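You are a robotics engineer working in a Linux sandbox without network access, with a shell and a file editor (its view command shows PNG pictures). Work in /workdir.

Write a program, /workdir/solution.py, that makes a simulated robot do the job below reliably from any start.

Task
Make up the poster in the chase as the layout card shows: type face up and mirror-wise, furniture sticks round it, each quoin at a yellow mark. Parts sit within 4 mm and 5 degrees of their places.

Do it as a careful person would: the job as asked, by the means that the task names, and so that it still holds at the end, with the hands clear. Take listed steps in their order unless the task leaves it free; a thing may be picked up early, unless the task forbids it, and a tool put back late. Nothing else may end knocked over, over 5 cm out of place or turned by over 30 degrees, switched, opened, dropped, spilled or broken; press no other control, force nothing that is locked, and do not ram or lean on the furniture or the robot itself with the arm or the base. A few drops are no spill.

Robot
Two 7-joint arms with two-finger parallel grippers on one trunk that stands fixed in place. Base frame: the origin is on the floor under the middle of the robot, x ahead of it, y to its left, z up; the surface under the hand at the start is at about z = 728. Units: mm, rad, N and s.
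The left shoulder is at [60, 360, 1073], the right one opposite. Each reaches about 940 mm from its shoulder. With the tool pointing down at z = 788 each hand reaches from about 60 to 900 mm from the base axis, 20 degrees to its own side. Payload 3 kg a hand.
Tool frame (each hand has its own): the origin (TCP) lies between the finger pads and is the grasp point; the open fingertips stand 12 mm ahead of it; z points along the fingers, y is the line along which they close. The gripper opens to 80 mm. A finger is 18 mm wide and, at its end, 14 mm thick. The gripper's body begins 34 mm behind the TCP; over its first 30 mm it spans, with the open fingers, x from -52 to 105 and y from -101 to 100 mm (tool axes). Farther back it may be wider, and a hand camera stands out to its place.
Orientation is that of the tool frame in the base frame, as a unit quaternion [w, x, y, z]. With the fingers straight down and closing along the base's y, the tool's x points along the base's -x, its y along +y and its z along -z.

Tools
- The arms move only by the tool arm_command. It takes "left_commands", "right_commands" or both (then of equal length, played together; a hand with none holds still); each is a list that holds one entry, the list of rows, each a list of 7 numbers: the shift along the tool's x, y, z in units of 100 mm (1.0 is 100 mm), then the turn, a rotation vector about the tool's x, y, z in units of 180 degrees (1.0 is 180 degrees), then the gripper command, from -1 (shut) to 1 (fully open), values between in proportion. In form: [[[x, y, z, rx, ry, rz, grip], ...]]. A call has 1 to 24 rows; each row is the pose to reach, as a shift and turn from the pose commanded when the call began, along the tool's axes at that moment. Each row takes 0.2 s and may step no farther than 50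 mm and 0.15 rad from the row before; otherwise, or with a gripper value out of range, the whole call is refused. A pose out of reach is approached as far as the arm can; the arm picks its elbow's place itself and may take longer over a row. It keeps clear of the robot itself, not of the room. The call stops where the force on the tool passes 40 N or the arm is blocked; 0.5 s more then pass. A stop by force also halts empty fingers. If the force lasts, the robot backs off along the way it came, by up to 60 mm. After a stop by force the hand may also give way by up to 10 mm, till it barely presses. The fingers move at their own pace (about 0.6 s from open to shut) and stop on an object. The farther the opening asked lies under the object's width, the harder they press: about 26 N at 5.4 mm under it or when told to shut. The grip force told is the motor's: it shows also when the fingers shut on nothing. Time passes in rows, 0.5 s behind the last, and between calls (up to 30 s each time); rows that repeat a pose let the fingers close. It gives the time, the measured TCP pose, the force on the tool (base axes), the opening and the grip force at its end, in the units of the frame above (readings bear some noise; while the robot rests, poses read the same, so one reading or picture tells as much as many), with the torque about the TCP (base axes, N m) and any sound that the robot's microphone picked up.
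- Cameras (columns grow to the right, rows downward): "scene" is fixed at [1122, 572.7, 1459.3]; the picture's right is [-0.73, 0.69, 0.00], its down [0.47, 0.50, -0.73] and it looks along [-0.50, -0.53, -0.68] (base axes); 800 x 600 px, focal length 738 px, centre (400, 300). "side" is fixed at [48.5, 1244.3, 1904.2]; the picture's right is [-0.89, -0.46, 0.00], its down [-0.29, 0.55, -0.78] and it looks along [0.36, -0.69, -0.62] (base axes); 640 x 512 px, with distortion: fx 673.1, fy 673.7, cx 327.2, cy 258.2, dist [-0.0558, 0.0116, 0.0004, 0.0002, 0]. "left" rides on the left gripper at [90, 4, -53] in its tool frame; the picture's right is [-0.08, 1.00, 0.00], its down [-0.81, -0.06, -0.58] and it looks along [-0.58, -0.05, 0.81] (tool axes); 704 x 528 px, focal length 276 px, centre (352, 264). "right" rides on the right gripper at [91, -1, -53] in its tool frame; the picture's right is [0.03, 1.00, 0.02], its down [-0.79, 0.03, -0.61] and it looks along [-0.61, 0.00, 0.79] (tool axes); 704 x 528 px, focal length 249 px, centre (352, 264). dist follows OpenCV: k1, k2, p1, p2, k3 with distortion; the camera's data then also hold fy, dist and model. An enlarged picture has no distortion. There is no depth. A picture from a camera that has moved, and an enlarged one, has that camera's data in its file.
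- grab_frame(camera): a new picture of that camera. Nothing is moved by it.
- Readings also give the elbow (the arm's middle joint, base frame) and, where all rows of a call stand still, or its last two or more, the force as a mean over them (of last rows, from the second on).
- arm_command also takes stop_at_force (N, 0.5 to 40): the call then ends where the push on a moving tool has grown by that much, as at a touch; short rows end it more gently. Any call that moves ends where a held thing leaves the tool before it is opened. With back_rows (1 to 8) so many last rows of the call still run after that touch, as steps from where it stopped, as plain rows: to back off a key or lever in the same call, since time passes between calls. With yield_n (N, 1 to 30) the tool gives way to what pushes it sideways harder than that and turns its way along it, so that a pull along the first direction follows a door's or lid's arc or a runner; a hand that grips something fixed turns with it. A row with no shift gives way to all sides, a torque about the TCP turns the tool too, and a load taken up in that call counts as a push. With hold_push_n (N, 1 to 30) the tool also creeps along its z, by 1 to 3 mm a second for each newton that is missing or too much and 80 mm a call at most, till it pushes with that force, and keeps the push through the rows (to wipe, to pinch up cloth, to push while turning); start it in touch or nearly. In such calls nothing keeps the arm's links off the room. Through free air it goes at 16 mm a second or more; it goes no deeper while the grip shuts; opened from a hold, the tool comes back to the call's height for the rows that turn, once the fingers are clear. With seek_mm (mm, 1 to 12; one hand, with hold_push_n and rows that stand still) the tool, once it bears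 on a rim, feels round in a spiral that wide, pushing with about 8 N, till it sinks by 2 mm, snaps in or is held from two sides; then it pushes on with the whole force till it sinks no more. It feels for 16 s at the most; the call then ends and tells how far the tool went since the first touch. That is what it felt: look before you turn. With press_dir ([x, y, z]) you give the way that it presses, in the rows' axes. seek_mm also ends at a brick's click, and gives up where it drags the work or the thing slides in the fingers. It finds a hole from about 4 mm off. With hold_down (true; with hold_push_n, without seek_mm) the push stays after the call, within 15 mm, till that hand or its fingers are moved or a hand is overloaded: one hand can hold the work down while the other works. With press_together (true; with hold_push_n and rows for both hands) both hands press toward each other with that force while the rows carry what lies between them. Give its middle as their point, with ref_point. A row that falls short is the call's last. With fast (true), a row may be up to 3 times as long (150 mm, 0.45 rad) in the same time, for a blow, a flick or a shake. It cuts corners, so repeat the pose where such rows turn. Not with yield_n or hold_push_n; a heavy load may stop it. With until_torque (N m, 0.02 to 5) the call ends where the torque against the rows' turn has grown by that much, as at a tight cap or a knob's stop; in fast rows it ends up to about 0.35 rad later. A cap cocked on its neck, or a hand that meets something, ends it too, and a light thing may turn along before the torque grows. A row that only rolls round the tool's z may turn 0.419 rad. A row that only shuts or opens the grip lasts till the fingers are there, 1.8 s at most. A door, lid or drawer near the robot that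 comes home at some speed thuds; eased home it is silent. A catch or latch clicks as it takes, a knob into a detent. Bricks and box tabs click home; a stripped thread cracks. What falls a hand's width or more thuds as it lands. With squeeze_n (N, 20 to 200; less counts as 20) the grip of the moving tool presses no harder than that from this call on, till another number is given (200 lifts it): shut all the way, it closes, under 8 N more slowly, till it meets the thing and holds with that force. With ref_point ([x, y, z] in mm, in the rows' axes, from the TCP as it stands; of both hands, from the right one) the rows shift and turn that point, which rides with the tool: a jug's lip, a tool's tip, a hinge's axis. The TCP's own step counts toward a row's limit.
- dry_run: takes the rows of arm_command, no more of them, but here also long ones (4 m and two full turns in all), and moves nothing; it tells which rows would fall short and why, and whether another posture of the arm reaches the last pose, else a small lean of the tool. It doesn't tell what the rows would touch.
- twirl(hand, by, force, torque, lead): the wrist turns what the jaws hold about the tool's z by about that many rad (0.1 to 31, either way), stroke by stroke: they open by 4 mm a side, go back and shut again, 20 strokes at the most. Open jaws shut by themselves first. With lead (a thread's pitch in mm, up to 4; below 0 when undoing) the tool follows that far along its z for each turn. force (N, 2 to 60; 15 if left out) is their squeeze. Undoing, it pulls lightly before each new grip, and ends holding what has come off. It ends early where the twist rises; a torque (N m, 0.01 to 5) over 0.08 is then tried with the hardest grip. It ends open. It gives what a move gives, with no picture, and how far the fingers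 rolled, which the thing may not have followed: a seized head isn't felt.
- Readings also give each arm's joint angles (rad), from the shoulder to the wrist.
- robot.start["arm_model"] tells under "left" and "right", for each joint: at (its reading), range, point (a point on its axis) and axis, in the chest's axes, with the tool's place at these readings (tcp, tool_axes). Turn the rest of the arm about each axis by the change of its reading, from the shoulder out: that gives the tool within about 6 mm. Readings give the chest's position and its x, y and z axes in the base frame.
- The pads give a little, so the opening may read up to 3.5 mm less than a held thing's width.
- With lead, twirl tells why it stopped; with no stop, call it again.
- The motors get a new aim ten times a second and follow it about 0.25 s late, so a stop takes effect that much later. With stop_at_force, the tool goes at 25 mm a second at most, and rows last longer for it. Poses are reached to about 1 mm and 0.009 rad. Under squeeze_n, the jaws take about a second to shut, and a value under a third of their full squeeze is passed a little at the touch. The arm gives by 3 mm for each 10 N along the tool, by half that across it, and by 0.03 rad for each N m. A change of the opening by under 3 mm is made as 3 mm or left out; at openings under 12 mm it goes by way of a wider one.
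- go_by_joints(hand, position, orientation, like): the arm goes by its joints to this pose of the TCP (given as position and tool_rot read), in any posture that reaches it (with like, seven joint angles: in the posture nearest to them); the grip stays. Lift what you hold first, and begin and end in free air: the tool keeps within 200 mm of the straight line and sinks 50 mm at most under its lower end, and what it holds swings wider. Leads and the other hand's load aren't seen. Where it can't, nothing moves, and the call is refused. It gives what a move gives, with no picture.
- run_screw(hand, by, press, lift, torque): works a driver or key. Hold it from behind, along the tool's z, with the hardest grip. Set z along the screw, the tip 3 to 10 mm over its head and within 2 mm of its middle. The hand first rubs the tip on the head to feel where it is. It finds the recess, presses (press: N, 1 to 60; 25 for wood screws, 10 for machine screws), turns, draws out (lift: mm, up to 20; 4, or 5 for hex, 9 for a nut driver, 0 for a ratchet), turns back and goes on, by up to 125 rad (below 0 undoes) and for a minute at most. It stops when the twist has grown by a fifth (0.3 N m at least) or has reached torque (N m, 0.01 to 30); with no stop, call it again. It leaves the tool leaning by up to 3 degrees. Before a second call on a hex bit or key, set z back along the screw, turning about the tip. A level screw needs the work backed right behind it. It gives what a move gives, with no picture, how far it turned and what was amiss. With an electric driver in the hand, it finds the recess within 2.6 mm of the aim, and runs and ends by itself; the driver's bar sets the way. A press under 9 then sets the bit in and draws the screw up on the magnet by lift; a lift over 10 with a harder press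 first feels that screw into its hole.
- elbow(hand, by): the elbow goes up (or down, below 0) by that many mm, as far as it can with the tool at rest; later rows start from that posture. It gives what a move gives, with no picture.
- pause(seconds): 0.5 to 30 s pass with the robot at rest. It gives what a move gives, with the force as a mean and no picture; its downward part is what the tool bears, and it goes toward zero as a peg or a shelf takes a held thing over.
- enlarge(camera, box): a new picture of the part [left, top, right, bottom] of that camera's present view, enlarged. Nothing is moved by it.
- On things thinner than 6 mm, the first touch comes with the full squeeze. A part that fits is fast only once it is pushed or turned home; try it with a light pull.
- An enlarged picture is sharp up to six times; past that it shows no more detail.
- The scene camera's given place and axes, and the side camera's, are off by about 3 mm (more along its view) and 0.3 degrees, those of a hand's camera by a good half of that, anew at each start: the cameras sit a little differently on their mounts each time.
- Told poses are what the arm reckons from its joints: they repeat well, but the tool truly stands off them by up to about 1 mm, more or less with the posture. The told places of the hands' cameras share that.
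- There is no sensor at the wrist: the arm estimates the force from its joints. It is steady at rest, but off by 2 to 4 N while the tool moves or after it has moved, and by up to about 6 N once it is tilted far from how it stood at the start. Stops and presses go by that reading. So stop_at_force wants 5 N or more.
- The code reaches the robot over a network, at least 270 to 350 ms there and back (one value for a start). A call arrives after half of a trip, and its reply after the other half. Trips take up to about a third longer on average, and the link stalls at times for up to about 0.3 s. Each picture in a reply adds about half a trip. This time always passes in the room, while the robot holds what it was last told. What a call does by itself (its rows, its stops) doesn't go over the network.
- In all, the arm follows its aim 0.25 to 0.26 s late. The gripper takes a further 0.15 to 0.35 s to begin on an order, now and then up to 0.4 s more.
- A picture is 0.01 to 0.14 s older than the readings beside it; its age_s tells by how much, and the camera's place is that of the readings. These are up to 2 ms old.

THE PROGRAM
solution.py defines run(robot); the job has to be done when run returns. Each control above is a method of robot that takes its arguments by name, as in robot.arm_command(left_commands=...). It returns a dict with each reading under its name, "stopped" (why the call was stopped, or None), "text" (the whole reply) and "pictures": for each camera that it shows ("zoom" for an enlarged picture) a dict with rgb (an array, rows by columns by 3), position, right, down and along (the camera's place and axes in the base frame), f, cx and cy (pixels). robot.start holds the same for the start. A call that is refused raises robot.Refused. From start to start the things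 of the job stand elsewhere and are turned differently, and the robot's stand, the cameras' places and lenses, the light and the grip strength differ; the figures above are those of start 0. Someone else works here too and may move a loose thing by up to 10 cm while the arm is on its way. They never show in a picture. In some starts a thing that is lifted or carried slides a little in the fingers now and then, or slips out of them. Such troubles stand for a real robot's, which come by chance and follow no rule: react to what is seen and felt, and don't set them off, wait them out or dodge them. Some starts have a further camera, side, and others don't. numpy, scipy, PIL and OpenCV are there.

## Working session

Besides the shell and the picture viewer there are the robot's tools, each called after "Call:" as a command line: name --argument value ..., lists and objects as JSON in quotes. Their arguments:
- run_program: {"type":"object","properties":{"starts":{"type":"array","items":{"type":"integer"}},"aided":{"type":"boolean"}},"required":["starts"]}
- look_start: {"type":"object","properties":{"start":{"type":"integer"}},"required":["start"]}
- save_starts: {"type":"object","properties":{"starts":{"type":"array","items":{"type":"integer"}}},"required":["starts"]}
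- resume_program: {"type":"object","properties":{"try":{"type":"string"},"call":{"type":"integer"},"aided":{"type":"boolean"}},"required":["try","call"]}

Start 0 reads:
time: 0.0
left_position: [555.8, 401.6, 980.0]
left_tool_rot: [0.0, 0.0, 1.0, 0.0]
left_ft_force: [0.0, 0.0, 0.0]
left_torque: [0.0, 0.0, 0.0]
left_grip_width: 80.0
left_grasp_force: 0.0
left_joint angles: [-0.087, -0.026, 0.005, 2.356, -0.002, 0.813, -0.084]
left_elbow: [133.9, 366.1, 1390.9]
right_position: [479.6, -73.2, 978.7]
right_tool_rot: [0.0, -0.001, 1.0, 0.0]
right_ft_force: [0.0, 0.0, 0.0]
right_torque: [0.0, 0.0, 0.0]
right_grip_width: 80.0
right_grasp_force: 0.1
right_joint angles: [0.503, 0.003, 0.096, 2.321, 0.0, 0.815, 0.599]
right_elbow: [129.0, -313.2, 1389.0]
chest position: [0.1, -0.1, 1073.1]
chest axes: [[1.0, 0.0004, 0.0], [-0.0004, 1.0, 0.0], [0.0, 0.0, 1.0]]
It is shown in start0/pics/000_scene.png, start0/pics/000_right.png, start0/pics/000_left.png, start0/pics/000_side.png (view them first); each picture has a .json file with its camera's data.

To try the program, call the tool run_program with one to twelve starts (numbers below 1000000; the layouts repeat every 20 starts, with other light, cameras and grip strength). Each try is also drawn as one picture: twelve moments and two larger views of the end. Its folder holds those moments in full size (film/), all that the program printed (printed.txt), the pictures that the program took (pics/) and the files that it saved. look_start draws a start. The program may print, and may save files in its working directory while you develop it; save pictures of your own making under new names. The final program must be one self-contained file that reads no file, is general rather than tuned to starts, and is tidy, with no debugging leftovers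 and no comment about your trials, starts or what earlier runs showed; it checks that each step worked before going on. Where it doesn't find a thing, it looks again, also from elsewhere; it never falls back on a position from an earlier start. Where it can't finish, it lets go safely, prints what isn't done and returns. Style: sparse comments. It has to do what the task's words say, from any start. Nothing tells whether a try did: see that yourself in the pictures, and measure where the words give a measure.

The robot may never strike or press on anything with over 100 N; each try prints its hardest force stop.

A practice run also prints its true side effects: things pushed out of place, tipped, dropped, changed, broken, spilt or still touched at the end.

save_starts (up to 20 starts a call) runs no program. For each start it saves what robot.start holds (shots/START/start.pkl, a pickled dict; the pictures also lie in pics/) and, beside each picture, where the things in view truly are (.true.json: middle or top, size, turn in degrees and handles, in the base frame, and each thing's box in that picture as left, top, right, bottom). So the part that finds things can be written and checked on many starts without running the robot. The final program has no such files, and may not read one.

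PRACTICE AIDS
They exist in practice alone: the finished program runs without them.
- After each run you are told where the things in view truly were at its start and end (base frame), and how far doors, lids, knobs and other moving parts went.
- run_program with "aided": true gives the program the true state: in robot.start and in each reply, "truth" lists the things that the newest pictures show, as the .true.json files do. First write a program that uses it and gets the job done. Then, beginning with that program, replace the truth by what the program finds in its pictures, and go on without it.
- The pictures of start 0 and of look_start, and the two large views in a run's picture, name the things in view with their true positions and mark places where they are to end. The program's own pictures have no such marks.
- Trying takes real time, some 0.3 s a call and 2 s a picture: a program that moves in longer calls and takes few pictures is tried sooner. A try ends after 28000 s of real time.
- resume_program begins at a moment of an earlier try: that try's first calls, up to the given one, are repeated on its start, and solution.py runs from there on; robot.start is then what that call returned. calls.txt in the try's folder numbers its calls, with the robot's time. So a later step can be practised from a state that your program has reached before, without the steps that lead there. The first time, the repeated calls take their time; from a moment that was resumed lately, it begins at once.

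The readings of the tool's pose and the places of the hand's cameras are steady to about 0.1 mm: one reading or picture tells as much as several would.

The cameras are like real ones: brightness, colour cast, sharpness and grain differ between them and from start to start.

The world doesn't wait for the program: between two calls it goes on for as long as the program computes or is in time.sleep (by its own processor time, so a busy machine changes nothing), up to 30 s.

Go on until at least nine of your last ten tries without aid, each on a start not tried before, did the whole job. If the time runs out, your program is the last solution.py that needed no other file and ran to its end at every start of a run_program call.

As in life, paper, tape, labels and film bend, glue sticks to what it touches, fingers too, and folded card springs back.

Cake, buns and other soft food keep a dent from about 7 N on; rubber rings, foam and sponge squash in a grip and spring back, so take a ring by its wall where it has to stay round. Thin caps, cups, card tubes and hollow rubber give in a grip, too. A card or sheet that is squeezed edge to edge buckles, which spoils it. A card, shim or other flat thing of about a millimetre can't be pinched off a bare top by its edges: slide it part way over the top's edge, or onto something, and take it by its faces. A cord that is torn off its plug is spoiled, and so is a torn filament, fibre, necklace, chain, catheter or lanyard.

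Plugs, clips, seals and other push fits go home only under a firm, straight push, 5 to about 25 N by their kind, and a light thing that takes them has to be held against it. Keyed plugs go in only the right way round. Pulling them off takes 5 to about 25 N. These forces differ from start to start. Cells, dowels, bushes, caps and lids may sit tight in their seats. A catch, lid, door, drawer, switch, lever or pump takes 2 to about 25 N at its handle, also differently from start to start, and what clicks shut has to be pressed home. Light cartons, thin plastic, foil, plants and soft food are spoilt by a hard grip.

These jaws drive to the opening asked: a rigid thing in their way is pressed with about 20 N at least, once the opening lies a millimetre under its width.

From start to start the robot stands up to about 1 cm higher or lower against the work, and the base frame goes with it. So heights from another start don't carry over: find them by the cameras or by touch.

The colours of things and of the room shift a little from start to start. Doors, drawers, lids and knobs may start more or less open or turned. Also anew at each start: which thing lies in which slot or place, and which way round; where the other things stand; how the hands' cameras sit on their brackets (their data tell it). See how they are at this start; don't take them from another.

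```bash
cd /workdir; ls -laR . | head -60; cat start0/pics/*.json
```

```text
.:
total 16
drwxr-xr-x  4 agent agent 4096 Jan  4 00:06 .
drwxr-xr-x 22 root  root  4096 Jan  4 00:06 ..
drwxr-xr-x  2 agent agent 4096 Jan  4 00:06 pics
drwxr-xr-x  3 agent agent 4096 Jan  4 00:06 start0

./pics:
total 8
drwxr-xr-x 2 agent agent 4096 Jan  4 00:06 .
drwxr-xr-x 4 agent agent 4096 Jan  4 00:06 ..

./start0:
total 12
drwxr-xr-x 3 agent agent 4096 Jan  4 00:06 .
drwxr-xr-x 4 agent agent 4096 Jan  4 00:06 ..
drwxr-xr-x 2 agent agent 4096 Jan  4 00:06 pics

./start0/pics:
total 2180
drwxr-xr-x 2 agent agent   4096 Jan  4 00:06 .
drwxr-xr-x 3 agent agent   4096 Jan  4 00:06 ..
-rw-r--r-- 1 agent agent    197 Jan  1  1970 000_left.json
-rw-r--r-- 1 agent agent 535401 Jan  1  1970 000_left.png
-rw-r--r-- 1 agent agent    196 Jan  1  1970 000_right.json
-rw-r--r-- 1 agent agent 433857 Jan  1  1970 000_right.png
-rw-r--r-- 1 agent agent    197 Jan  1  1970 000_scene.json
-rw-r--r-- 1 agent agent 741837 Jan  1  1970 000_scene.png
-rw-r--r-- 1 agent agent    275 Jan  1  1970 000_side.json
-rw-r--r-- 1 agent agent 488831 Jan  1  1970 000_side.png
{"position": [465.3, 405.1, 1033.4], "right": [0.0785, 0.9969, -0.0057], "down": [0.8087, -0.0603, 0.5852], "along": [0.583, -0.0505, -0.8109], "f": 275.7, "cx": 352.0, "cy": 264.0, "age_s": 0.038}{"position": [388.7, -74.3, 1031.7], "right": [-0.0269, 0.9995, -0.0187], "down": [0.7897, 0.0326, 0.6125], "along": [0.6128, 0.0017, -0.7902], "f": 249.3, "cx": 352.0, "cy": 264.0, "age_s": 0.03}{"position": [1122.0, 572.7, 1459.3], "right": [-0.7271, 0.6865, 0.0], "down": [0.4689, 0.4967, -0.7304], "along": [-0.5014, -0.5311, -0.6831], "f": 737.5, "cx": 400.0, "cy": 300.0, "age_s": 0.057}{"position": [48.5, 1244.3, 1904.2], "right": [-0.8854, -0.4648, 0.0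], "down": [-0.2901, 0.5526, -0.7813], "along": [0.3631, -0.6918, -0.6241], "f": 673.1, "cx": 327.2, "cy": 258.2, "fy": 673.7, "dist": [-0.0558, 0.0116, 0.0004, 0.0002, 0], "model": "radial", "age_s": 0.074}
```

View /workdir/start0/pics/000_scene.png

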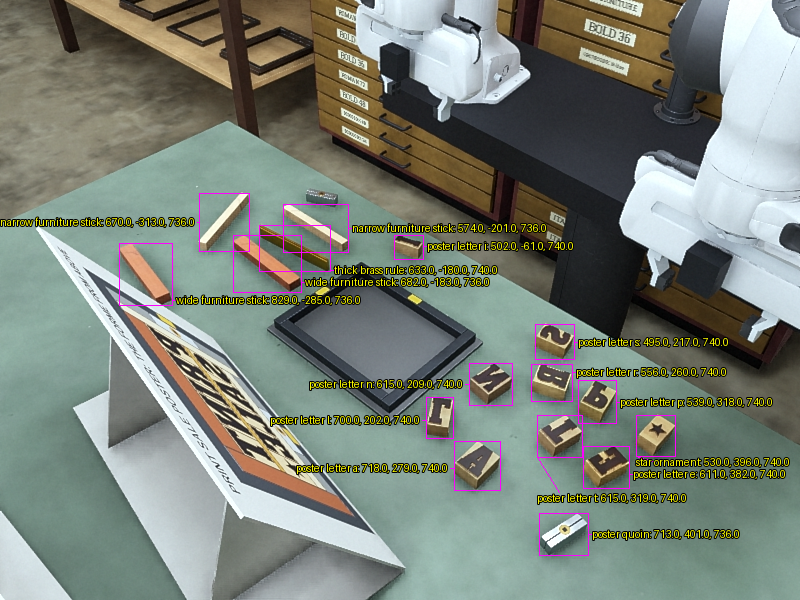

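View /workdir/start0/pics/000_right.png

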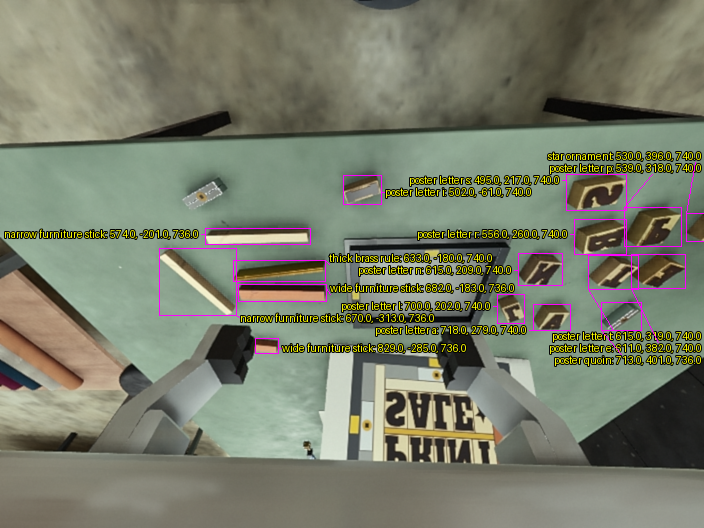

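View /workdir/start0/pics/000_left.png

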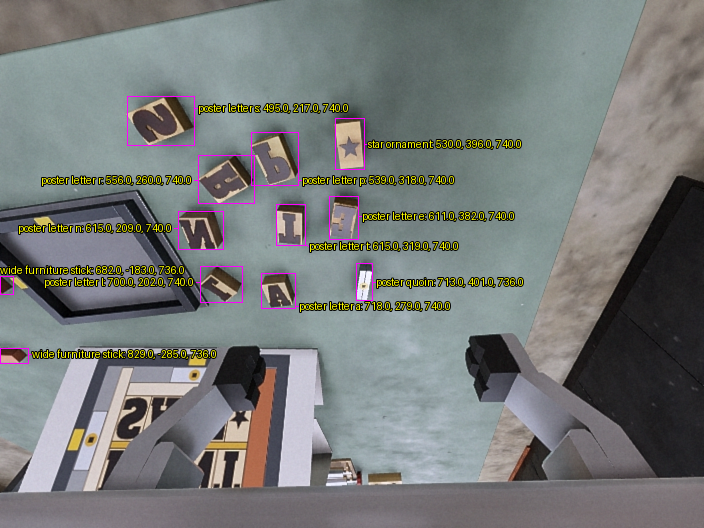

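View /workdir/start0/pics/000_side.png

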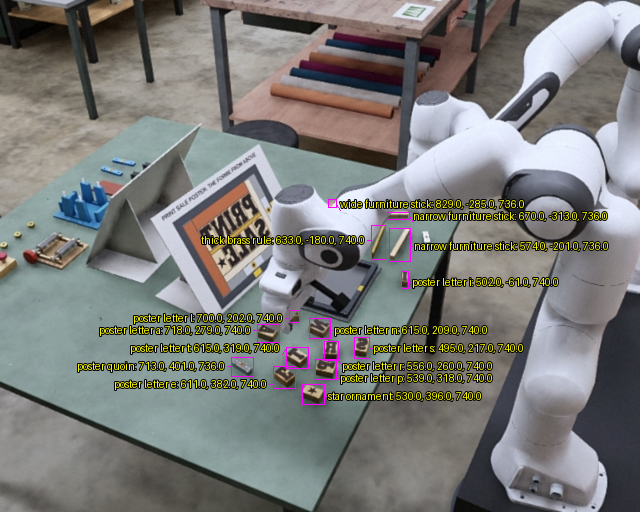

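Call:
save_starts --starts '[0,1,2,3,4,5,6,7,8,9,10,11,12,13,14,15,16,17,18,19]'

```text
shots/0: start.pkl, pics/000_scene.true.json, pics/000_right.true.json, pics/000_left.true.json, pics/000_side.true.json
shots/1: start.pkl, pics/000_scene.true.json, pics/000_right.true.json, pics/000_left.true.json, pics/000_side.true.json
shots/2: start.pkl, pics/000_scene.true.json, pics/000_right.true.json, pics/000_left.true.json, pics/000_side.true.json
shots/3: start.pkl, pics/000_scene.true.json, pics/000_right.true.json, pics/000_left.true.json, pics/000_side.true.json
shots/4: start.pkl, pics/000_scene.true.json, pics/000_right.true.json, pics/000_left.true.json, pics/000_side.true.json
shots/5: start.pkl, pics/000_scene.true.json, pics/000_right.true.json, pics/000_left.true.json, pics/000_side.true.json
shots/6: start.pkl, pics/000_scene.true.json, pics/000_right.true.json, pics/000_left.true.json, pics/000_side.true.json
shots/7: start.pkl, pics/000_scene.true.json, pics/000_right.true.json, pics/000_left.true.json, pics/000_side.true.json
shots/8: start.pkl, pics/000_scene.true.json, pics/000_right.true.json, pics/000_left.true.json, pics/000_side.true.json
shots/9: start.pkl, pics/000_scene.true.json, pics/000_right.true.json, pics/000_left.true.json, pics/000_side.true.json
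shots/10: start.pkl, pics/000_scene.true.json, pics/000_right.true.json, pics/000_left.true.json, pics/000_side.true.json
shots/11: start.pkl, pics/000_scene.true.json, pics/000_right.true.json, pics/000_left.true.json, pics/000_side.true.json
shots/12: start.pkl, pics/000_scene.true.json, pics/000_right.true.json, pics/000_left.true.json, pics/000_side.true.json
shots/13: start.pkl, pics/000_scene.true.json, pics/000_right.true.json, pics/000_left.true.json, pics/000_side.true.json
shots/14: start.pkl, pics/000_scene.true.json, pics/000_right.true.json, pics/000_left.true.json, pics/000_side.true.json
shots/15: start.pkl, pics/000_scene.true.json, pics/000_right.true.json, pics/000_left.true.json, pics/000_side.true.json
shots/16: start.pkl, pics/000_scene.true.json, pics/000_right.true.json, pics/000_left.true.json, pics/000_side.true.json
shots/17: start.pkl, pics/000_scene.true.json, pics/000_right.true.json, pics/000_left.true.json, pics/000_side.true.json
shots/18: start.pkl, pics/000_scene.true.json, pics/000_right.true.json, pics/000_left.true.json, pics/000_side.true.json
shots/19: start.pkl, pics/000_scene.true.json, pics/000_right.true.json, pics/000_left.true.json, pics/000_side.true.json
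```

```bash
cd /workdir; nproc; free -g; python3 -V; python3 -c "import cv2, scipy, numpy; print(cv2.__version__, scipy.__version__, numpy.__version__)"; pip list 2>/dev/null | head -50
```

```text
2
               total        used        free      shared  buff/cache   available
Mem:               3           0           3           0           0           3
Swap:              0           0           0
Python 3.13.15
4.12.0 1.16.1 2.3.5
```

```bash
cd /workdir; ls shots/0 shots/0/pics; cat shots/0/pics/000_scene.true.json; echo; python3 -c "
import pickle
s=pickle.load(open('shots/0/start.pkl','rb'))
for k,v in s.items():
    if k=='pictures':
        for c,p in v.items(): print(c,{a:(b.shape if a=='rgb' else b) for a,b in p.items()})
    else: print(k,repr(v))
"
```

```text
shots/0:
pics
start.pkl

shots/0/pics:
000_left.json
000_left.png
000_left.true.json
000_right.json
000_right.png
000_right.true.json
000_scene.json
000_scene.png
000_scene.true.json
000_side.json
000_side.png
000_side.true.json
{"time_s": 0.0, "things": [{"name": "wide furniture stick", "centre": [829.0, -285.0, 736.0], "size": [139.0, 21.0, 16.0], "yaw": -96.0, "tilt": 0, "foot_top_z": [728.0, 744.0], "box": [119, 243, 172, 305]}, {"name": "wide furniture stick", "centre": [682.0, -183.0, 736.0], "size": [139.0, 21.0, 16.0], "yaw": -89.0, "tilt": 0, "foot_top_z": [728.0, 744.0], "box": [233, 235, 301, 292]}, {"name": "poster letter t", "centre": [615.0, 319.0, 740.0], "size": [29.0, 42.0, 23.0], "yaw": -101.0, "tilt": 0, "foot_top_z": [728.0, 751.0], "box": [537, 415, 582, 457]}, {"name": "poster letter n", "centre": [615.0, 209.0, 740.0], "size": [33.0, 42.0, 23.0], "yaw": -94.0, "tilt": 0, "foot_top_z": [728.0, 751.0], "box": [469, 363, 512, 405]}, {"name": "poster letter i", "centre": [502.0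, -61.0, 740.0], "size": [16.0, 42.0, 23.0], "yaw": 21.0, "tilt": 0, "foot_top_z": [728.0, 751.0], "box": [394, 235, 423, 259]}, {"name": "poster letter r", "centre": [556.0, 260.0, 740.0], "size": [31.0, 42.0, 23.0], "yaw": -157.0, "tilt": 0, "foot_top_z": [728.0, 751.0], "box": [531, 364, 572, 401]}, {"name": "poster letter p", "centre": [539.0, 318.0, 740.0], "size": [30.0, 42.0, 23.0], "yaw": -78.0, "tilt": 0, "foot_top_z": [728.0, 751.0], "box": [578, 380, 616, 423]}, {"name": "star ornament", "centre": [530.0, 396.0, 740.0], "size": [24.0, 42.0, 23.0], "yaw": 92.0, "tilt": 0, "foot_top_z": [728.0, 751.0], "box": [636, 415, 675, 456]}, {"name": "poster letter e", "centre": [611.0, 382.0, 740.0], "size": [27.0, 42.0, 23.0], "yaw": 76.0, "tilt": 0, "foot_top_z": [728.0, 751.0], "box": [583, 446, 629, 488]}, {"name": "poster letter l", "centre": [700.0, 202.0, 740.0], "size": [26.0, 42.0, 23.0], "yaw": -54.0, "tilt": 0, "foot_top_z": [728.0, 751.0], "box": [426, 397, 453, 438]}, {"name": "poster letter a", "centre": [718.0, 279.0, 740.0], "size": [33.0, 42.0, 23.0], "yaw": 94.0, "tilt": 0, "foot_top_z": [728.0, 751.0], "box": [454, 441, 500, 490]}, {"name": "poster letter s", "centre": [495.0, 217.0, 740.0], "size": [29.0, 42.0, 23.0], "yaw": 13.0, "tilt": 0, "foot_top_z": [728.0, 751.0], "box": [535, 324, 574, 359]}, {"name": "thick brass rule", "centre": [633.0, -180.0, 740.0], "size": [139.0, 6.0, 23.0], "yaw": 100.0, "tilt": 0, "foot_top_z": [728.0, 751.0], "box": [259, 225, 330, 271]}, {"name": "narrow furniture stick", "centre": [670.0, -313.0, 736.0], "size": [139.0, 13.0, 16.0], "yaw": -152.0, "tilt": 0, "foot_top_z": [728.0, 744.0], "box": [199, 193, 249, 251]}, {"name": "narrow furniture stick", "centre": [574.0, -201.0, 736.0], "size": [139.0, 13.0, 16.0], "yaw":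 -86.0, "tilt": 0, "foot_top_z": [728.0, 744.0], "box": [283, 204, 348, 252]}, {"name": "poster quoin", "centre": [713.0, 401.0, 736.0], "size": [52.0, 16.0, 17.0], "yaw": -10.0, "tilt": 0, "foot_top_z": [728.0, 745.0], "box": [539, 513, 588, 555]}]}
stopped None
text 'time: 0.0\nleft_position: [555.8, 401.6, 980.0]\nleft_tool_rot: [0.0, 0.0, 1.0, 0.0]\nleft_ft_force: [0.0, 0.0, 0.0]\nleft_torque: [0.0, 0.0, 0.0]\nleft_grip_width: 80.0\nleft_grasp_force: 0.0\nleft_joint angles: [-0.087, -0.026, 0.005, 2.356, -0.002, 0.813, -0.084]\nleft_elbow: [133.9, 366.1, 1390.9]\nright_position: [479.6, -73.2, 978.7]\nright_tool_rot: [0.0, -0.001, 1.0, 0.0]\nright_ft_force: [0.0, 0.0, 0.0]\nright_torque: [0.0, 0.0, 0.0]\nright_grip_width: 80.0\nright_grasp_force: 0.1\nright_joint angles: [0.503, 0.003, 0.096, 2.321, 0.0, 0.815, 0.599]\nright_elbow: [129.0, -313.2, 1389.0]\nchest position: [0.1, -0.1, 1073.1]\nchest axes: [[1.0, 0.0004, 0.0], [-0.0004, 1.0, 0.0], [0.0, 0.0, 1.0]]'
time 0.0
left_position [555.8, 401.6, 980.0]
left_tool_rot [0.0, 0.0, 1.0, 0.0]
left_ft_force [0.0, 0.0, 0.0]
left_torque [0.0, 0.0, 0.0]
left_grip_width 80.0
left_grasp_force 0.0
left_joint angles [-0.087, -0.026, 0.005, 2.356, -0.002, 0.813, -0.084]
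left_elbow [133.9, 366.1, 1390.9]
right_position [479.6, -73.2, 978.7]
right_tool_rot [0.0, -0.001, 1.0, 0.0]
right_ft_force [0.0, 0.0, 0.0]
right_torque [0.0, 0.0, 0.0]
right_grip_width 80.0
right_grasp_force 0.1
right_joint angles [0.503, 0.003, 0.096, 2.321, 0.0, 0.815, 0.599]
right_elbow [129.0, -313.2, 1389.0]
chest position [0.1, -0.1, 1073.1]
chest axes [[1.0, 0.0004, 0.0], [-0.0004, 1.0, 0.0], [0.0, 0.0, 1.0]]
scene {'position': array([1122. ,  572.7, 1459.3]), 'right': array([-0.7271,  0.6865,  0.    ]), 'down': array([ 0.4689,  0.4967, -0.7304]), 'along': array([-0.5014, -0.5311, -0.6831]), 'f': 737.5, 'cx': 400.0, 'cy': 300.0, 'age_s': 0.057, 'rgb': (600, 800, 3)}
right {'position': array([ 388.7,  -74.3, 1031.7]), 'right': array([-0.0269,  0.9995, -0.0187]), 'down': array([0.7897, 0.0326, 0.6125]), 'along': array([ 0.6128,  0.0017, -0.7902]), 'f': 249.3, 'cx': 352.0, 'cy': 264.0, 'age_s': 0.03, 'rgb': (528, 704, 3)}
left {'position': array([ 465.3,  405.1, 1033.4]), 'right': array([ 0.0785,  0.9969, -0.0057]), 'down': array([ 0.8087, -0.0603,  0.5852]), 'along': array([ 0.583 , -0.0505, -0.8109]), 'f': 275.7, 'cx': 352.0, 'cy': 264.0, 'age_s': 0.038, 'rgb': (528, 704, 3)}
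side {'position': array([  48.5, 1244.3, 1904.2]), 'right': array([-0.8854, -0.4648,  0.    ]), 'down': array([-0.2901,  0.5526, -0.7813]), 'along': array([ 0.3631, -0.6918, -0.6241]), 'f': 673.1, 'cx': 327.2, 'cy': 258.2, 'fy': 673.7, 'dist': array([-0.0558,  0.0116,  0.0004,  0.0002,  0.    ]), 'model': 'radial', 'age_s': 0.074, 'rgb': (512, 640, 3)}
arm_model {'left': {'at': [-0.08779, -0.0267, 0.00436, 2.35532, -0.00105, 0.81315, -0.08343], 'range': [[-2.86234, 2.86234], [-1.72788, 1.72788], [-2.86234, 2.86234], [0.10472, 3.03687], [-2.86234, 2.86234], [-0.57596, 3.12414], [-3.64774, 2.07694]], 'point': [[60.0, 360.0, 0.0], [60.0, 360.0, 0.0], [51.6, 359.3, 315.9], [133.8, 366.1, 318.1], [468.2, 394.1, 114.1], [468.2, 394.1, 114.1], [555.9, 401.5, 7.1]], 'axis': [[0.0, 0.0, -1.0], [-0.0877, 0.9962, 0.0], [0.0266, 0.0023, -0.9996], [-0.0833, 0.9965, 0.0001], [-0.7238, -0.0606, 0.6873], [-0.0826, 0.9966, 0.0009], [0.0002, -0.0008, 1.0]], 'slides': [False, False, False, False, False, False, False], 'tcp': [555.9, 401.5, -92.9], 'tool_axes': [[-1.0, 0.0007, 0.0003], [0.0007, 1.0, 0.0008], [-0.0002, 0.0008, -1.0]]}, 'right': {'at': [0.50335, 0.00401, 0.09599, 2.32164, -0.0007, 0.81577, 0.59917], 'range': [[-2.86234, 2.86234], [-1.72788, 1.72788], [-2.86234, 2.86234], [0.10472, 3.03687], [-2.86234, 2.86234], [-0.57596, 3.12414], [-3.64774, 2.07694]], 'point': [[60.0, -360.0, 0.0], [60.0, -360.0, 0.0], [61.1, -359.4, 316.0], [129.2, -312.8, 315.7], [406.8, -123.1, 112.6], [406.8, -123.1, 112.6], [479.5, -73.5, 5.6]], 'axis': [[0.0, 0.0, 1.0], [-0.4824, 0.876, 0.0], [0.0035, 0.0019, 1.0], [-0.5641, 0.8257, 0.0004], [0.6013, 0.4111, -0.6852], [-0.5645, 0.8255, -0.0001], [0.0002, 0.0, -1.0]], 'slides': [False, False, False, False, False, False, False], 'tcp': [479.5, -73.5, -94.4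], 'tool_axes': [[-1.0, -0.0006, -0.0002], [-0.0006, 1.0, 0.0], [0.0002, 0.0, -1.0]]}}
```

```bash
cd /workdir; mkdir -p tmp; python3 -c "
import pickle,cv2,numpy as np
for part in range(4):
    ims=[]
    for i in range(part*6,min(20,part*6+6)):
        s=pickle.load(open(f'shots/{i}/start.pkl','rb'))
        im=s['pictures']['scene']['rgb'][:,:,::-1].copy()
        im=cv2.resize(im,(666,500),interpolation=cv2.INTER_AREA)
        cv2.putText(im,str(i),(10,30),0,1,(0,255,255),2)
        ims.append(im)
    while len(ims)<6: ims.append(ims[0]*0)
    cv2.imwrite(f'tmp/scenes{part}.png',np.vstack([np.hstack(ims[:3]),np.hstack(ims[3:])]))
"
```

```text
(no output)
```

View /workdir/tmp/scenes0.png

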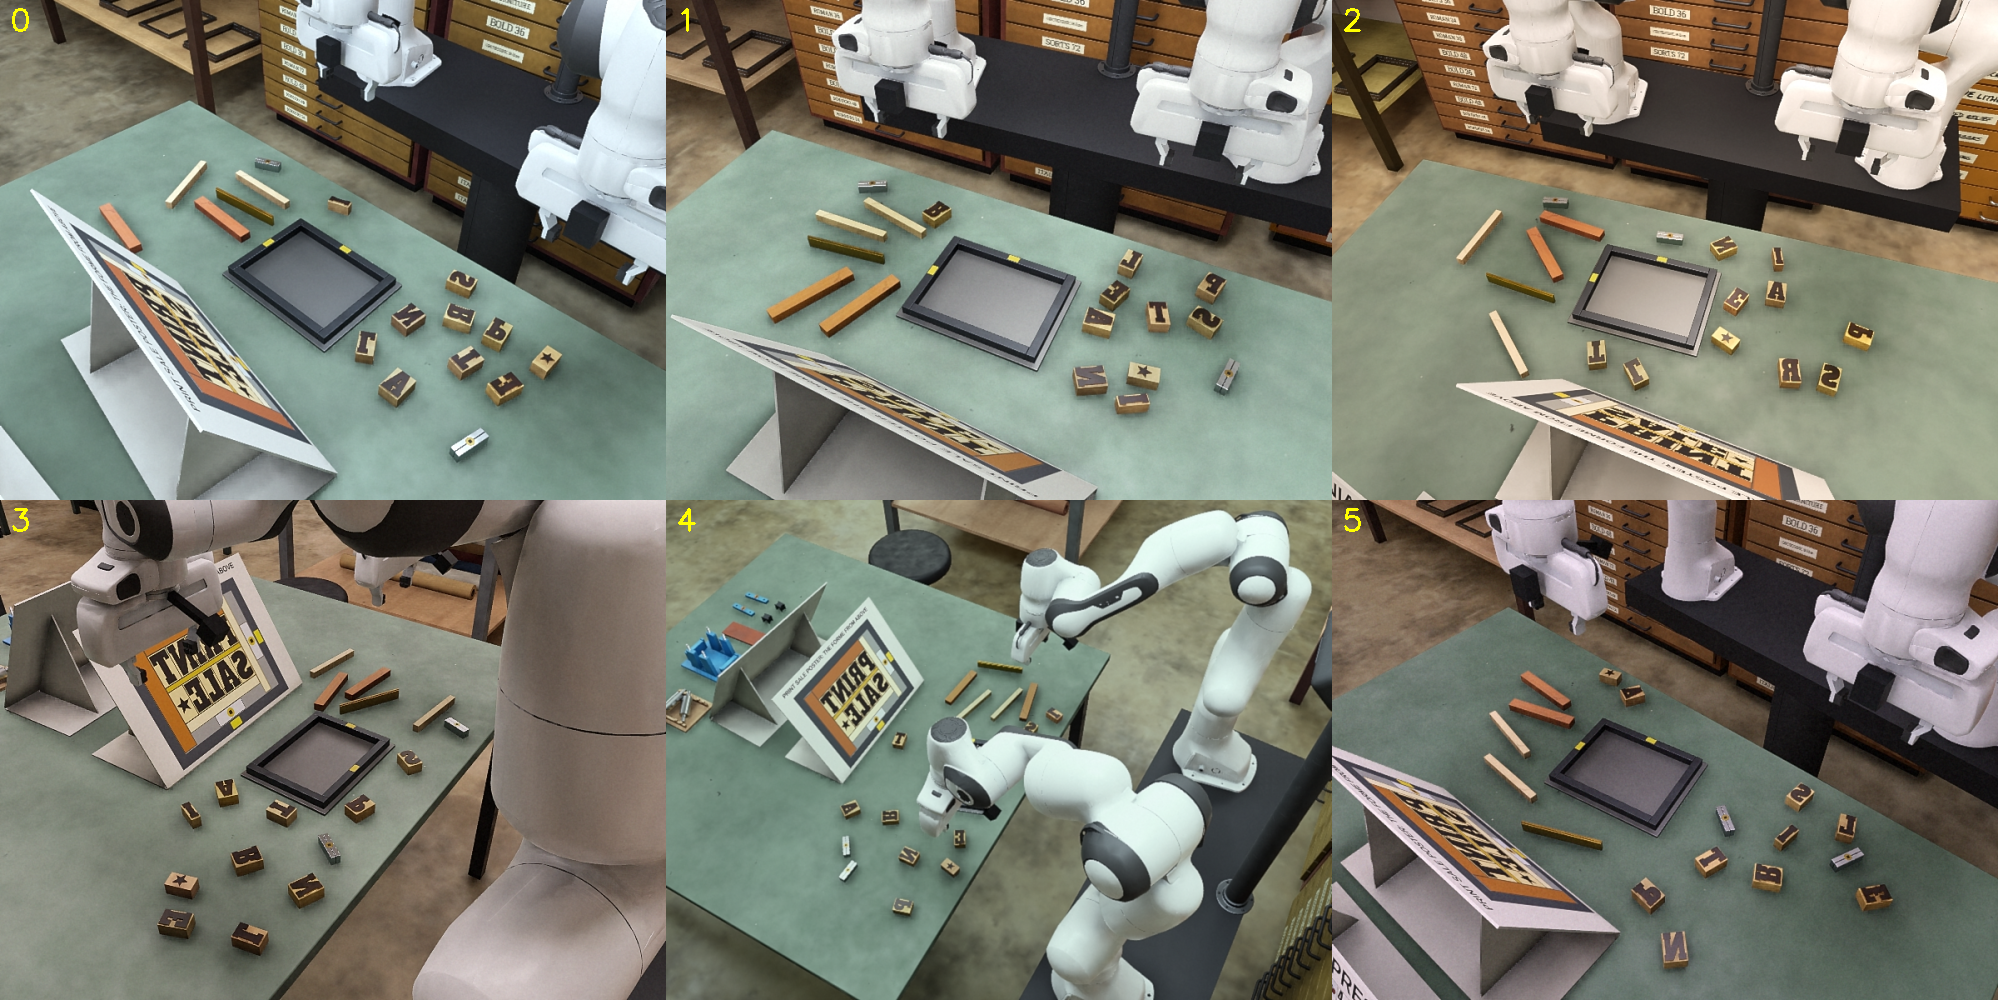

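View /workdir/tmp/scenes1.png

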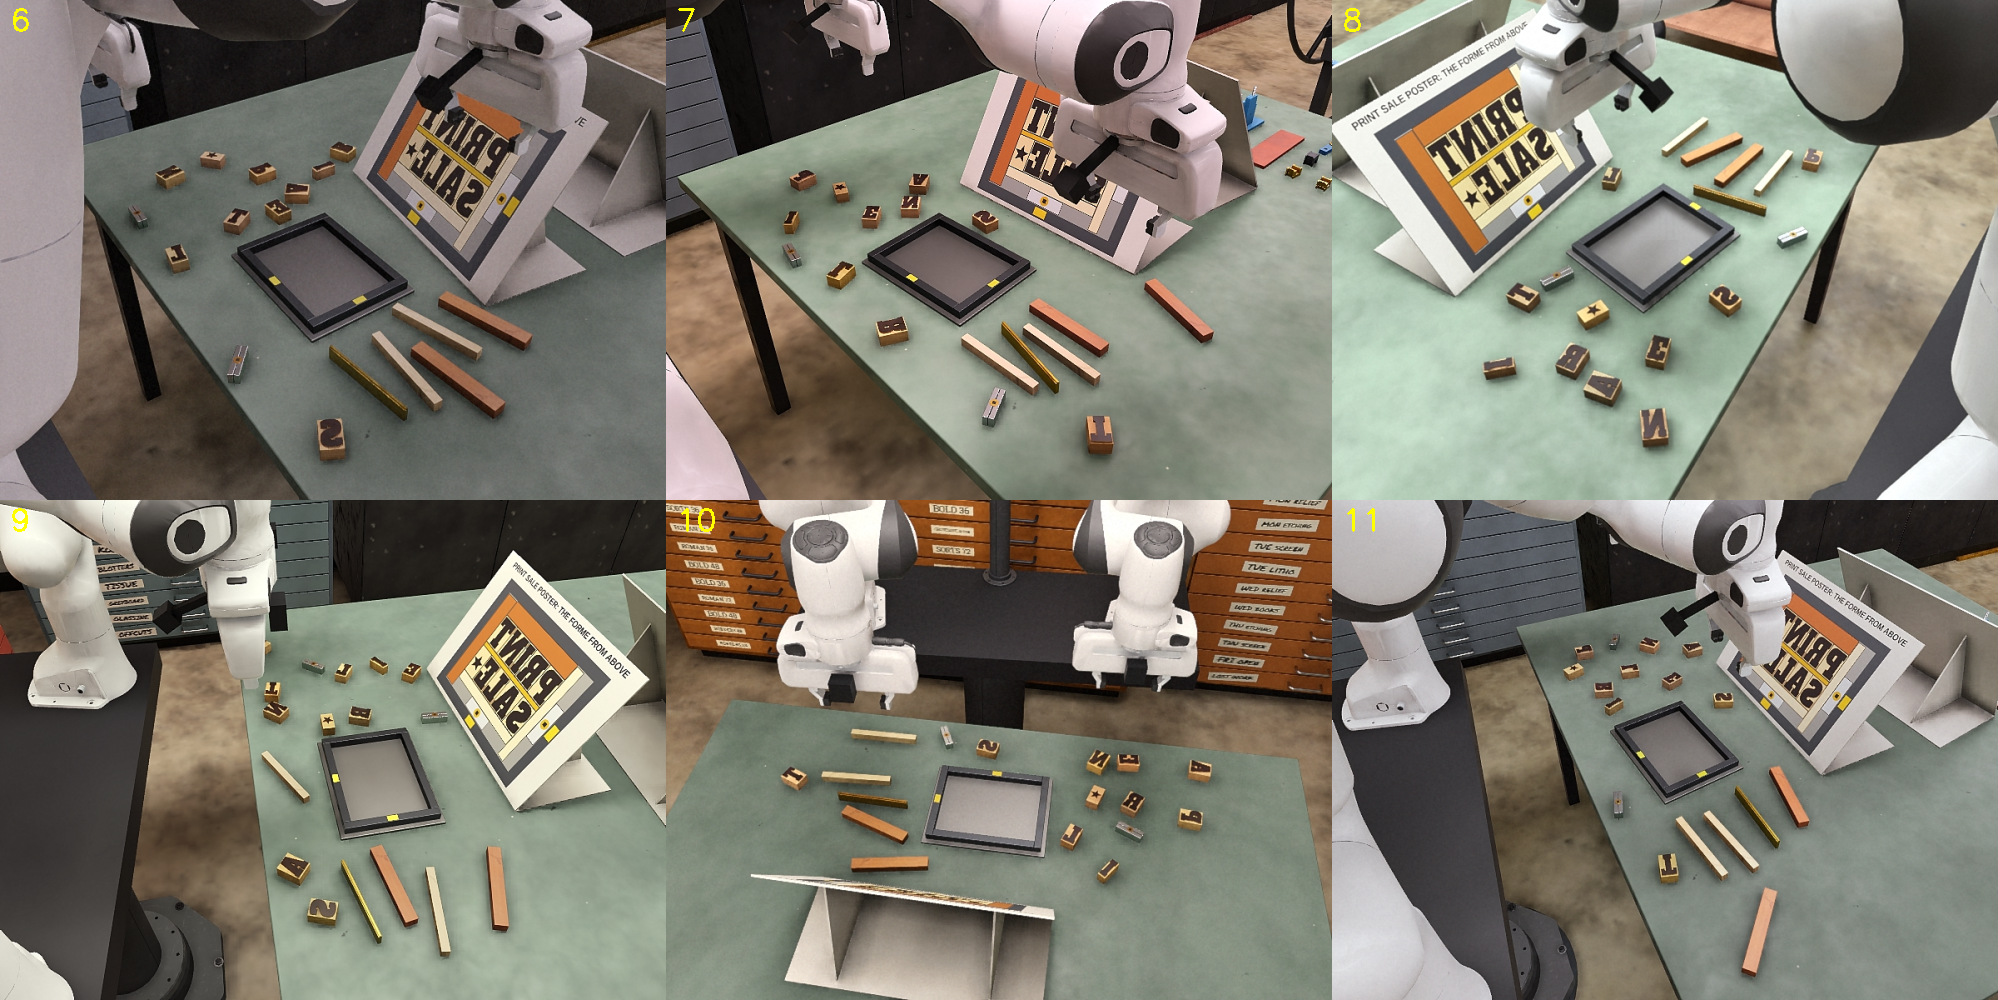

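```bash
cd /workdir; cat > tmp/truth.py <<'E'
import json,glob,pickle
def truth(i):
    out={}
    for f in glob.glob(f'/workdir/shots/{i}/pics/*.true.json'):
        for t in json.load(open(f))['things']:
            out[(t['name'],tuple(t.get('centre',t.get('top',[]))))]=t
    return [out[k] for k in sorted(out)]
if __name__=='__main__':
  for i in range(20):
    s=pickle.load(open(f'shots/{i}/start.pkl','rb'))
    T=truth(i)
    print(i,len(T),list(s['pictures']),s['left_position'],s['right_position'],T[0]['foot_top_z'][0], s['pictures']['left']['f'],s['pictures']['right']['f'])
    print('   ',' '.join(f"{t['name'].replace('poster ','').replace('letter ','').replace(' furniture stick','').replace('thick brass ','').replace(' ornament','')}:{t['centre'][0]:.0f},{t['centre'][1]:.0f}"+('T%d'%t['tilt'] if t['tilt'] else '') for t in T))
E
python3 tmp/truth.py; python3 -c "
import sys; sys.path.insert(0,'tmp')
from truth import *
import collections
c=collections.Counter()
for i in range(20):
    for t in truth(i): c[(t['name'],tuple(t['size']),tuple(t.keys()))]+=1
for k in sorted(c): print(k[:2],len(k[2]),c[k])
"
```

```text
0 16 ['scene', 'right', 'left', 'side'] [555.8, 401.6, 980.0] [479.6, -73.2, 978.7] 728.0 275.7 249.3
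    narrow:574,-201 narrow:670,-313 a:718,279 e:611,382 i:502,-61 l:700,202 n:615,209 p:539,318 r:556,260 s:495,217 t:615,319 quoin:713,401 star:530,396 rule:633,-180 wide:682,-183 wide:829,-285
1 16 ['scene', 'right', 'left', 'side'] [454.7, 247.7, 977.6] [489.7, -163.6, 960.1] 723.0 254.6 220.1
    narrow:473,-231 narrow:521,-291 a:562,167 e:501,175 i:676,246 l:425,181 n:663,184 p:427,311 r:440,-164 s:500,313 t:517,246 quoin:582,358 star:627,250 rule:576,-265 wide:667,-180 wide:678,-263
2 16 ['scene', 'right', 'left', 'side'] [477.6, 210.4, 1050.4] [484.9, -230.3, 1013.9] 738.0 250.5 268.3
    narrow:554,-413 narrow:750,-235 a:505,170 e:544,106 i:422,157 l:734,-11 n:429,52 p:546,319 r:652,221 s:642,283 t:724,-85 quoin:436,-55 star:628,109 rule:643,-273 wide:468,-254 wide:553,-271
3 16 ['scene', 'right', 'left', 'side'] [616.6, 204.9, 1046.0] [530.8, -237.6, 1008.0] 722.0 277.5 236.1
    narrow:461,-320 narrow:748,-375 a:643,104 e:518,347 i:654,179 l:419,310 n:406,201 p:433,11 r:513,205 s:424,-146 t:534,92 quoin:425,113 star:560,294 rule:591,-280 wide:633,-344 wide:682,-274
4 16 ['scene', 'right', 'left', 'side'] [447.9, 255.8, 992.4] [519.5, -237.2, 1022.3] 736.0 252.8 231.6
    narrow:606,-245 narrow:686,-193 a:774,272 e:484,202 i:579,200 l:467,-276 n:566,307 p:502,424 r:671,239 s:500,-194 t:796,23 quoin:671,414 star:462,281 rule:697,-361 wide:556,-286 wide:755,-234
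5 16 ['scene', 'right', 'left', 'side'] [513.6, 325.6, 1042.9] [632.9, -120.8, 1034.9] 724.0 223.8 266.7
    narrow:691,-256 narrow:755,-164 a:452,-164 e:519,422 i:521,266 l:438,326 n:783,262 p:750,178 r:602,288 s:436,234 t:640,208 quoin:488,358 star:442,-241 rule:770,1 wide:563,-309 wide:612,-258
6 16 ['scene', 'right', 'left', 'side'] [424.3, 298.1, 989.7] [670.6, -170.8, 1036.6] 727.0 261.3 223.3
    narrow:551,-193 narrow:633,-168 a:690,229 e:630,203 i:776,261 l:432,197 n:541,423 p:680,325 r:849,292 s:406,-218 t:559,224 quoin:387,-49 star:634,427 rule:496,-178 wide:591,-244 wide:702,-196
7 16 ['scene', 'right', 'left', 'side'] [613.8, 253.4, 1012.3] [591.8, -357.5, 1020.5] 733.0 264.5 262.5
    narrow:505,-247 narrow:584,-291 a:708,216 e:572,179 i:453,261 l:441,68 n:647,160 p:542,382 r:428,-96 s:720,30 t:517,-424 quoin:448,-302 star:575,293 rule:544,-267 wide:633,-260 wide:789,-347
8 16 ['scene', 'right', 'left', 'side'] [609.4, 138.4, 1034.8] [554.7, -346.7, 1016.5] 729.0 253.2 227.9
    narrow:533,-239 narrow:734,-233 a:484,309 e:460,217 i:621,371 l:764,-40 n:393,313 p:491,-312 r:548,301 s:435,80 t:688,261 quoin:420,-105 star:579,221 rule:556,-119 wide:597,-219 wide:667,-229
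9 16 ['scene', 'right', 'left', 'side'] [411.4, 338.5, 994.1] [407.2, -56.4, 1076.7] 735.0 246.7 224.8
    narrow:437,26 narrow:647,-272 a:438,-176 e:737,292 i:670,329 l:588,312 n:432,201 p:408,431 r:601,167 s:476,-256 t:428,267 quoin:524,348 star:532,152 rule:534,-244 wide:590,-221 wide:749,-246
10 16 ['scene', 'right', 'left', 'side'] [500.2, 276.5, 1007.0] [643.5, -160.1, 1070.8] 730.0 230.7 248.9
    narrow:425,-199 narrow:542,-232 a:466,459 e:457,315 i:717,269 l:648,202 n:460,255 p:589,428 r:562,319 s:444,25 t:554,-355 quoin:417,-66 star:552,247 rule:595,-188 wide:650,-173 wide:734,-128
11 16 ['scene', 'right', 'left', 'side'] [543.6, 409.6, 1034.4] [585.8, -105.3, 1039.3] 721.0 232.5 244.7
    narrow:501,-228 narrow:556,-233 a:724,329 e:627,225 i:470,184 l:544,297 n:627,386 p:461,414 r:465,249 s:709,117 t:433,-249 quoin:395,-87 star:416,344 rule:623,-203 wide:526,-398 wide:705,-180
12 16 ['scene', 'right', 'left', 'side'] [563.7, 268.1, 1002.4] [613.2, -329.2, 1057.6] 720.0 250.2 254.7
    narrow:571,-258 narrow:678,-298 a:544,341 e:476,197 i:460,-257 l:491,101 n:671,320 p:581,179 r:655,205 s:652,144 t:463,283 quoin:484,1 star:441,-200 rule:639,-274 wide:536,-292 wide:771,-263
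13 16 ['scene', 'right', 'left', 'side'] [499.8, 392.4, 966.5] [659.8, -171.9, 1025.3] 720.0 226.1 270.2
    narrow:610,-189 narrow:686,-253 a:725,276 e:603,204 i:812,253 l:576,339 n:708,430 p:669,319 r:509,-333 s:509,116 t:797,164 quoin:474,-29 star:504,298 rule:474,-176 wide:553,-229 wide:733,-202
14 16 ['scene', 'right', 'left', 'side'] [483.8, 267.2, 997.8] [546.9, -216.5, 996.4] 735.0 263.2 248.7
    narrow:591,-299 narrow:824,10 a:676,124 e:602,314 i:537,350 l:557,59 n:565,137 p:768,312 r:812,209 s:701,190 t:764,146 quoin:672,297 star:545,-58 rule:516,-222 wide:683,-334 wide:782,-352
15 16 ['scene', 'right', 'left', 'side'] [404.1, 360.4, 1029.9] [529.3, -86.9, 997.5] 734.0 256.2 271.0
    narrow:624,-129 narrow:715,-130 a:400,474 e:404,303 i:563,309 l:444,173 n:643,335 p:704,508 r:506,392 s:533,-246 t:464,310 quoin:416,39 star:462,476 rule:472,-100 wide:558,-122 wide:811,-91
16 16 ['scene', 'right', 'left', 'side'] [519.0, 163.6, 1014.6] [526.3, -296.9, 1052.1] 737.0 250.7 237.9
    narrow:557,-328 narrow:731,-368 a:449,-307 e:523,234 i:686,58 l:766,-10 n:453,-142 p:524,303 r:603,249 s:481,-415 t:545,103 quoin:698,190 star:572,167 rule:510,-283 wide:619,-370 wide:678,-329
17 16 ['scene', 'right', 'left', 'side'] [620.8, 297.6, 993.5] [568.4, -200.6, 1053.1] 721.0 253.0 237.1
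    narrow:647,-188 narrow:695,-224 a:450,400 e:571,226 i:693,193 l:541,168 n:755,-85 p:436,213 r:711,251 s:561,-383 t:555,383 quoin:432,85 star:460,-133 rule:577,-207 wide:501,-211 wide:760,-219
18 16 ['scene', 'right', 'left', 'side'] [504.0, 464.0, 1033.4] [479.3, -74.5, 1017.3] 727.0 259.7 255.9
    narrow:525,-128 narrow:662,-66 a:403,334 e:586,361 i:447,-109 l:703,419 n:442,34 p:753,342 r:537,449 s:539,520 t:553,288 quoin:464,432 star:666,354 rule:570,-122 wide:626,-118 wide:781,-110
19 16 ['scene', 'right', 'left', 'side'] [576.1, 187.0, 1080.7] [569.0, -262.8, 1038.4] 737.0 245.2 265.9
    narrow:538,-397 narrow:683,-425 a:490,69 e:644,52 i:414,-380 l:723,102 n:660,242 p:442,252 r:516,240 s:552,163 t:603,106 quoin:461,143 star:441,-187 rule:580,-391 wide:499,-336 wide:629,-399
('narrow furniture stick', (139.0, 13.0, 16.0)) 6 14
('narrow furniture stick', (139.0, 13.0, 16.0)) 7 26
('poster letter a', (33.0, 42.0, 23.0)) 6 1
('poster letter a', (33.0, 42.0, 23.0)) 7 19
('poster letter e', (27.0, 42.0, 23.0)) 7 20
('poster letter i', (16.0, 42.0, 23.0)) 6 5
('poster letter i', (16.0, 42.0, 23.0)) 7 15
('poster letter l', (26.0, 42.0, 23.0)) 6 3
('poster letter l', (26.0, 42.0, 23.0)) 7 17
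('poster letter n', (33.0, 42.0, 23.0)) 6 2
('poster letter n', (33.0, 42.0, 23.0)) 7 18
('poster letter p', (30.0, 42.0, 23.0)) 6 2
('poster letter p', (30.0, 42.0, 23.0)) 7 18
('poster letter r', (31.0, 42.0, 23.0)) 6 2
('poster letter r', (31.0, 42.0, 23.0)) 7 18
('poster letter s', (29.0, 42.0, 23.0)) 6 6
('poster letter s', (29.0, 42.0, 23.0)) 7 14
('poster letter t', (29.0, 42.0, 23.0)) 6 4
('poster letter t', (29.0, 42.0, 23.0)) 7 16
('poster quoin', (52.0, 16.0, 17.0)) 6 4
('poster quoin', (52.0, 16.0, 17.0)) 7 16
('star ornament', (24.0, 42.0, 23.0)) 6 3
('star ornament', (24.0, 42.0, 23.0)) 7 17
('thick brass rule', (139.0, 6.0, 23.0)) 6 9
('thick brass rule', (139.0, 6.0, 23.0)) 7 11
('wide furniture stick', (139.0, 21.0, 16.0)) 6 10
('wide furniture stick', (139.0, 21.0, 16.0)) 7 30
```

```bash
cd /workdir; cat > solution.py <<'E'
import numpy as np, pickle
from scipy.spatial.transform import Rotation as Rot

def run(robot):
    r = robot.enlarge(camera="scene", box=[0, 40, 360, 360])
    print(r["text"]); print({k: v for k, v in r["pictures"]["zoom"].items() if k != "rgb"}, r["pictures"]["zoom"]["rgb"].shape)
    r = robot.enlarge(camera="scene", box=[270, 205, 500, 385])
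    r = robot.enlarge(camera="scene", box=[200, 60, 420, 220])
    r = robot.enlarge(camera="left", box=[100, 100, 400, 400])
    print(r["text"]); print({k: v for k, v in r["pictures"]["zoom"].items() if k != "rgb"}, r["pictures"]["zoom"]["rgb"].shape)
    r = robot.grab_frame(camera="left")
    print(r["text"], list(r))
    r = robot.arm_command(left_commands=[[[0,0,0.1,0,0,0,1]]])
    print(r["text"], list(r), list(r["pictures"]))
    r = robot.dry_run(left_commands=[[[0,0,0.1,0,0,0,1],[-8,0,0,0,0,0,1]]])
    print(r["text"], list(r))
    print([a for a in dir(robot) if not a.startswith('_')])
E
```

```text
(no output)
```

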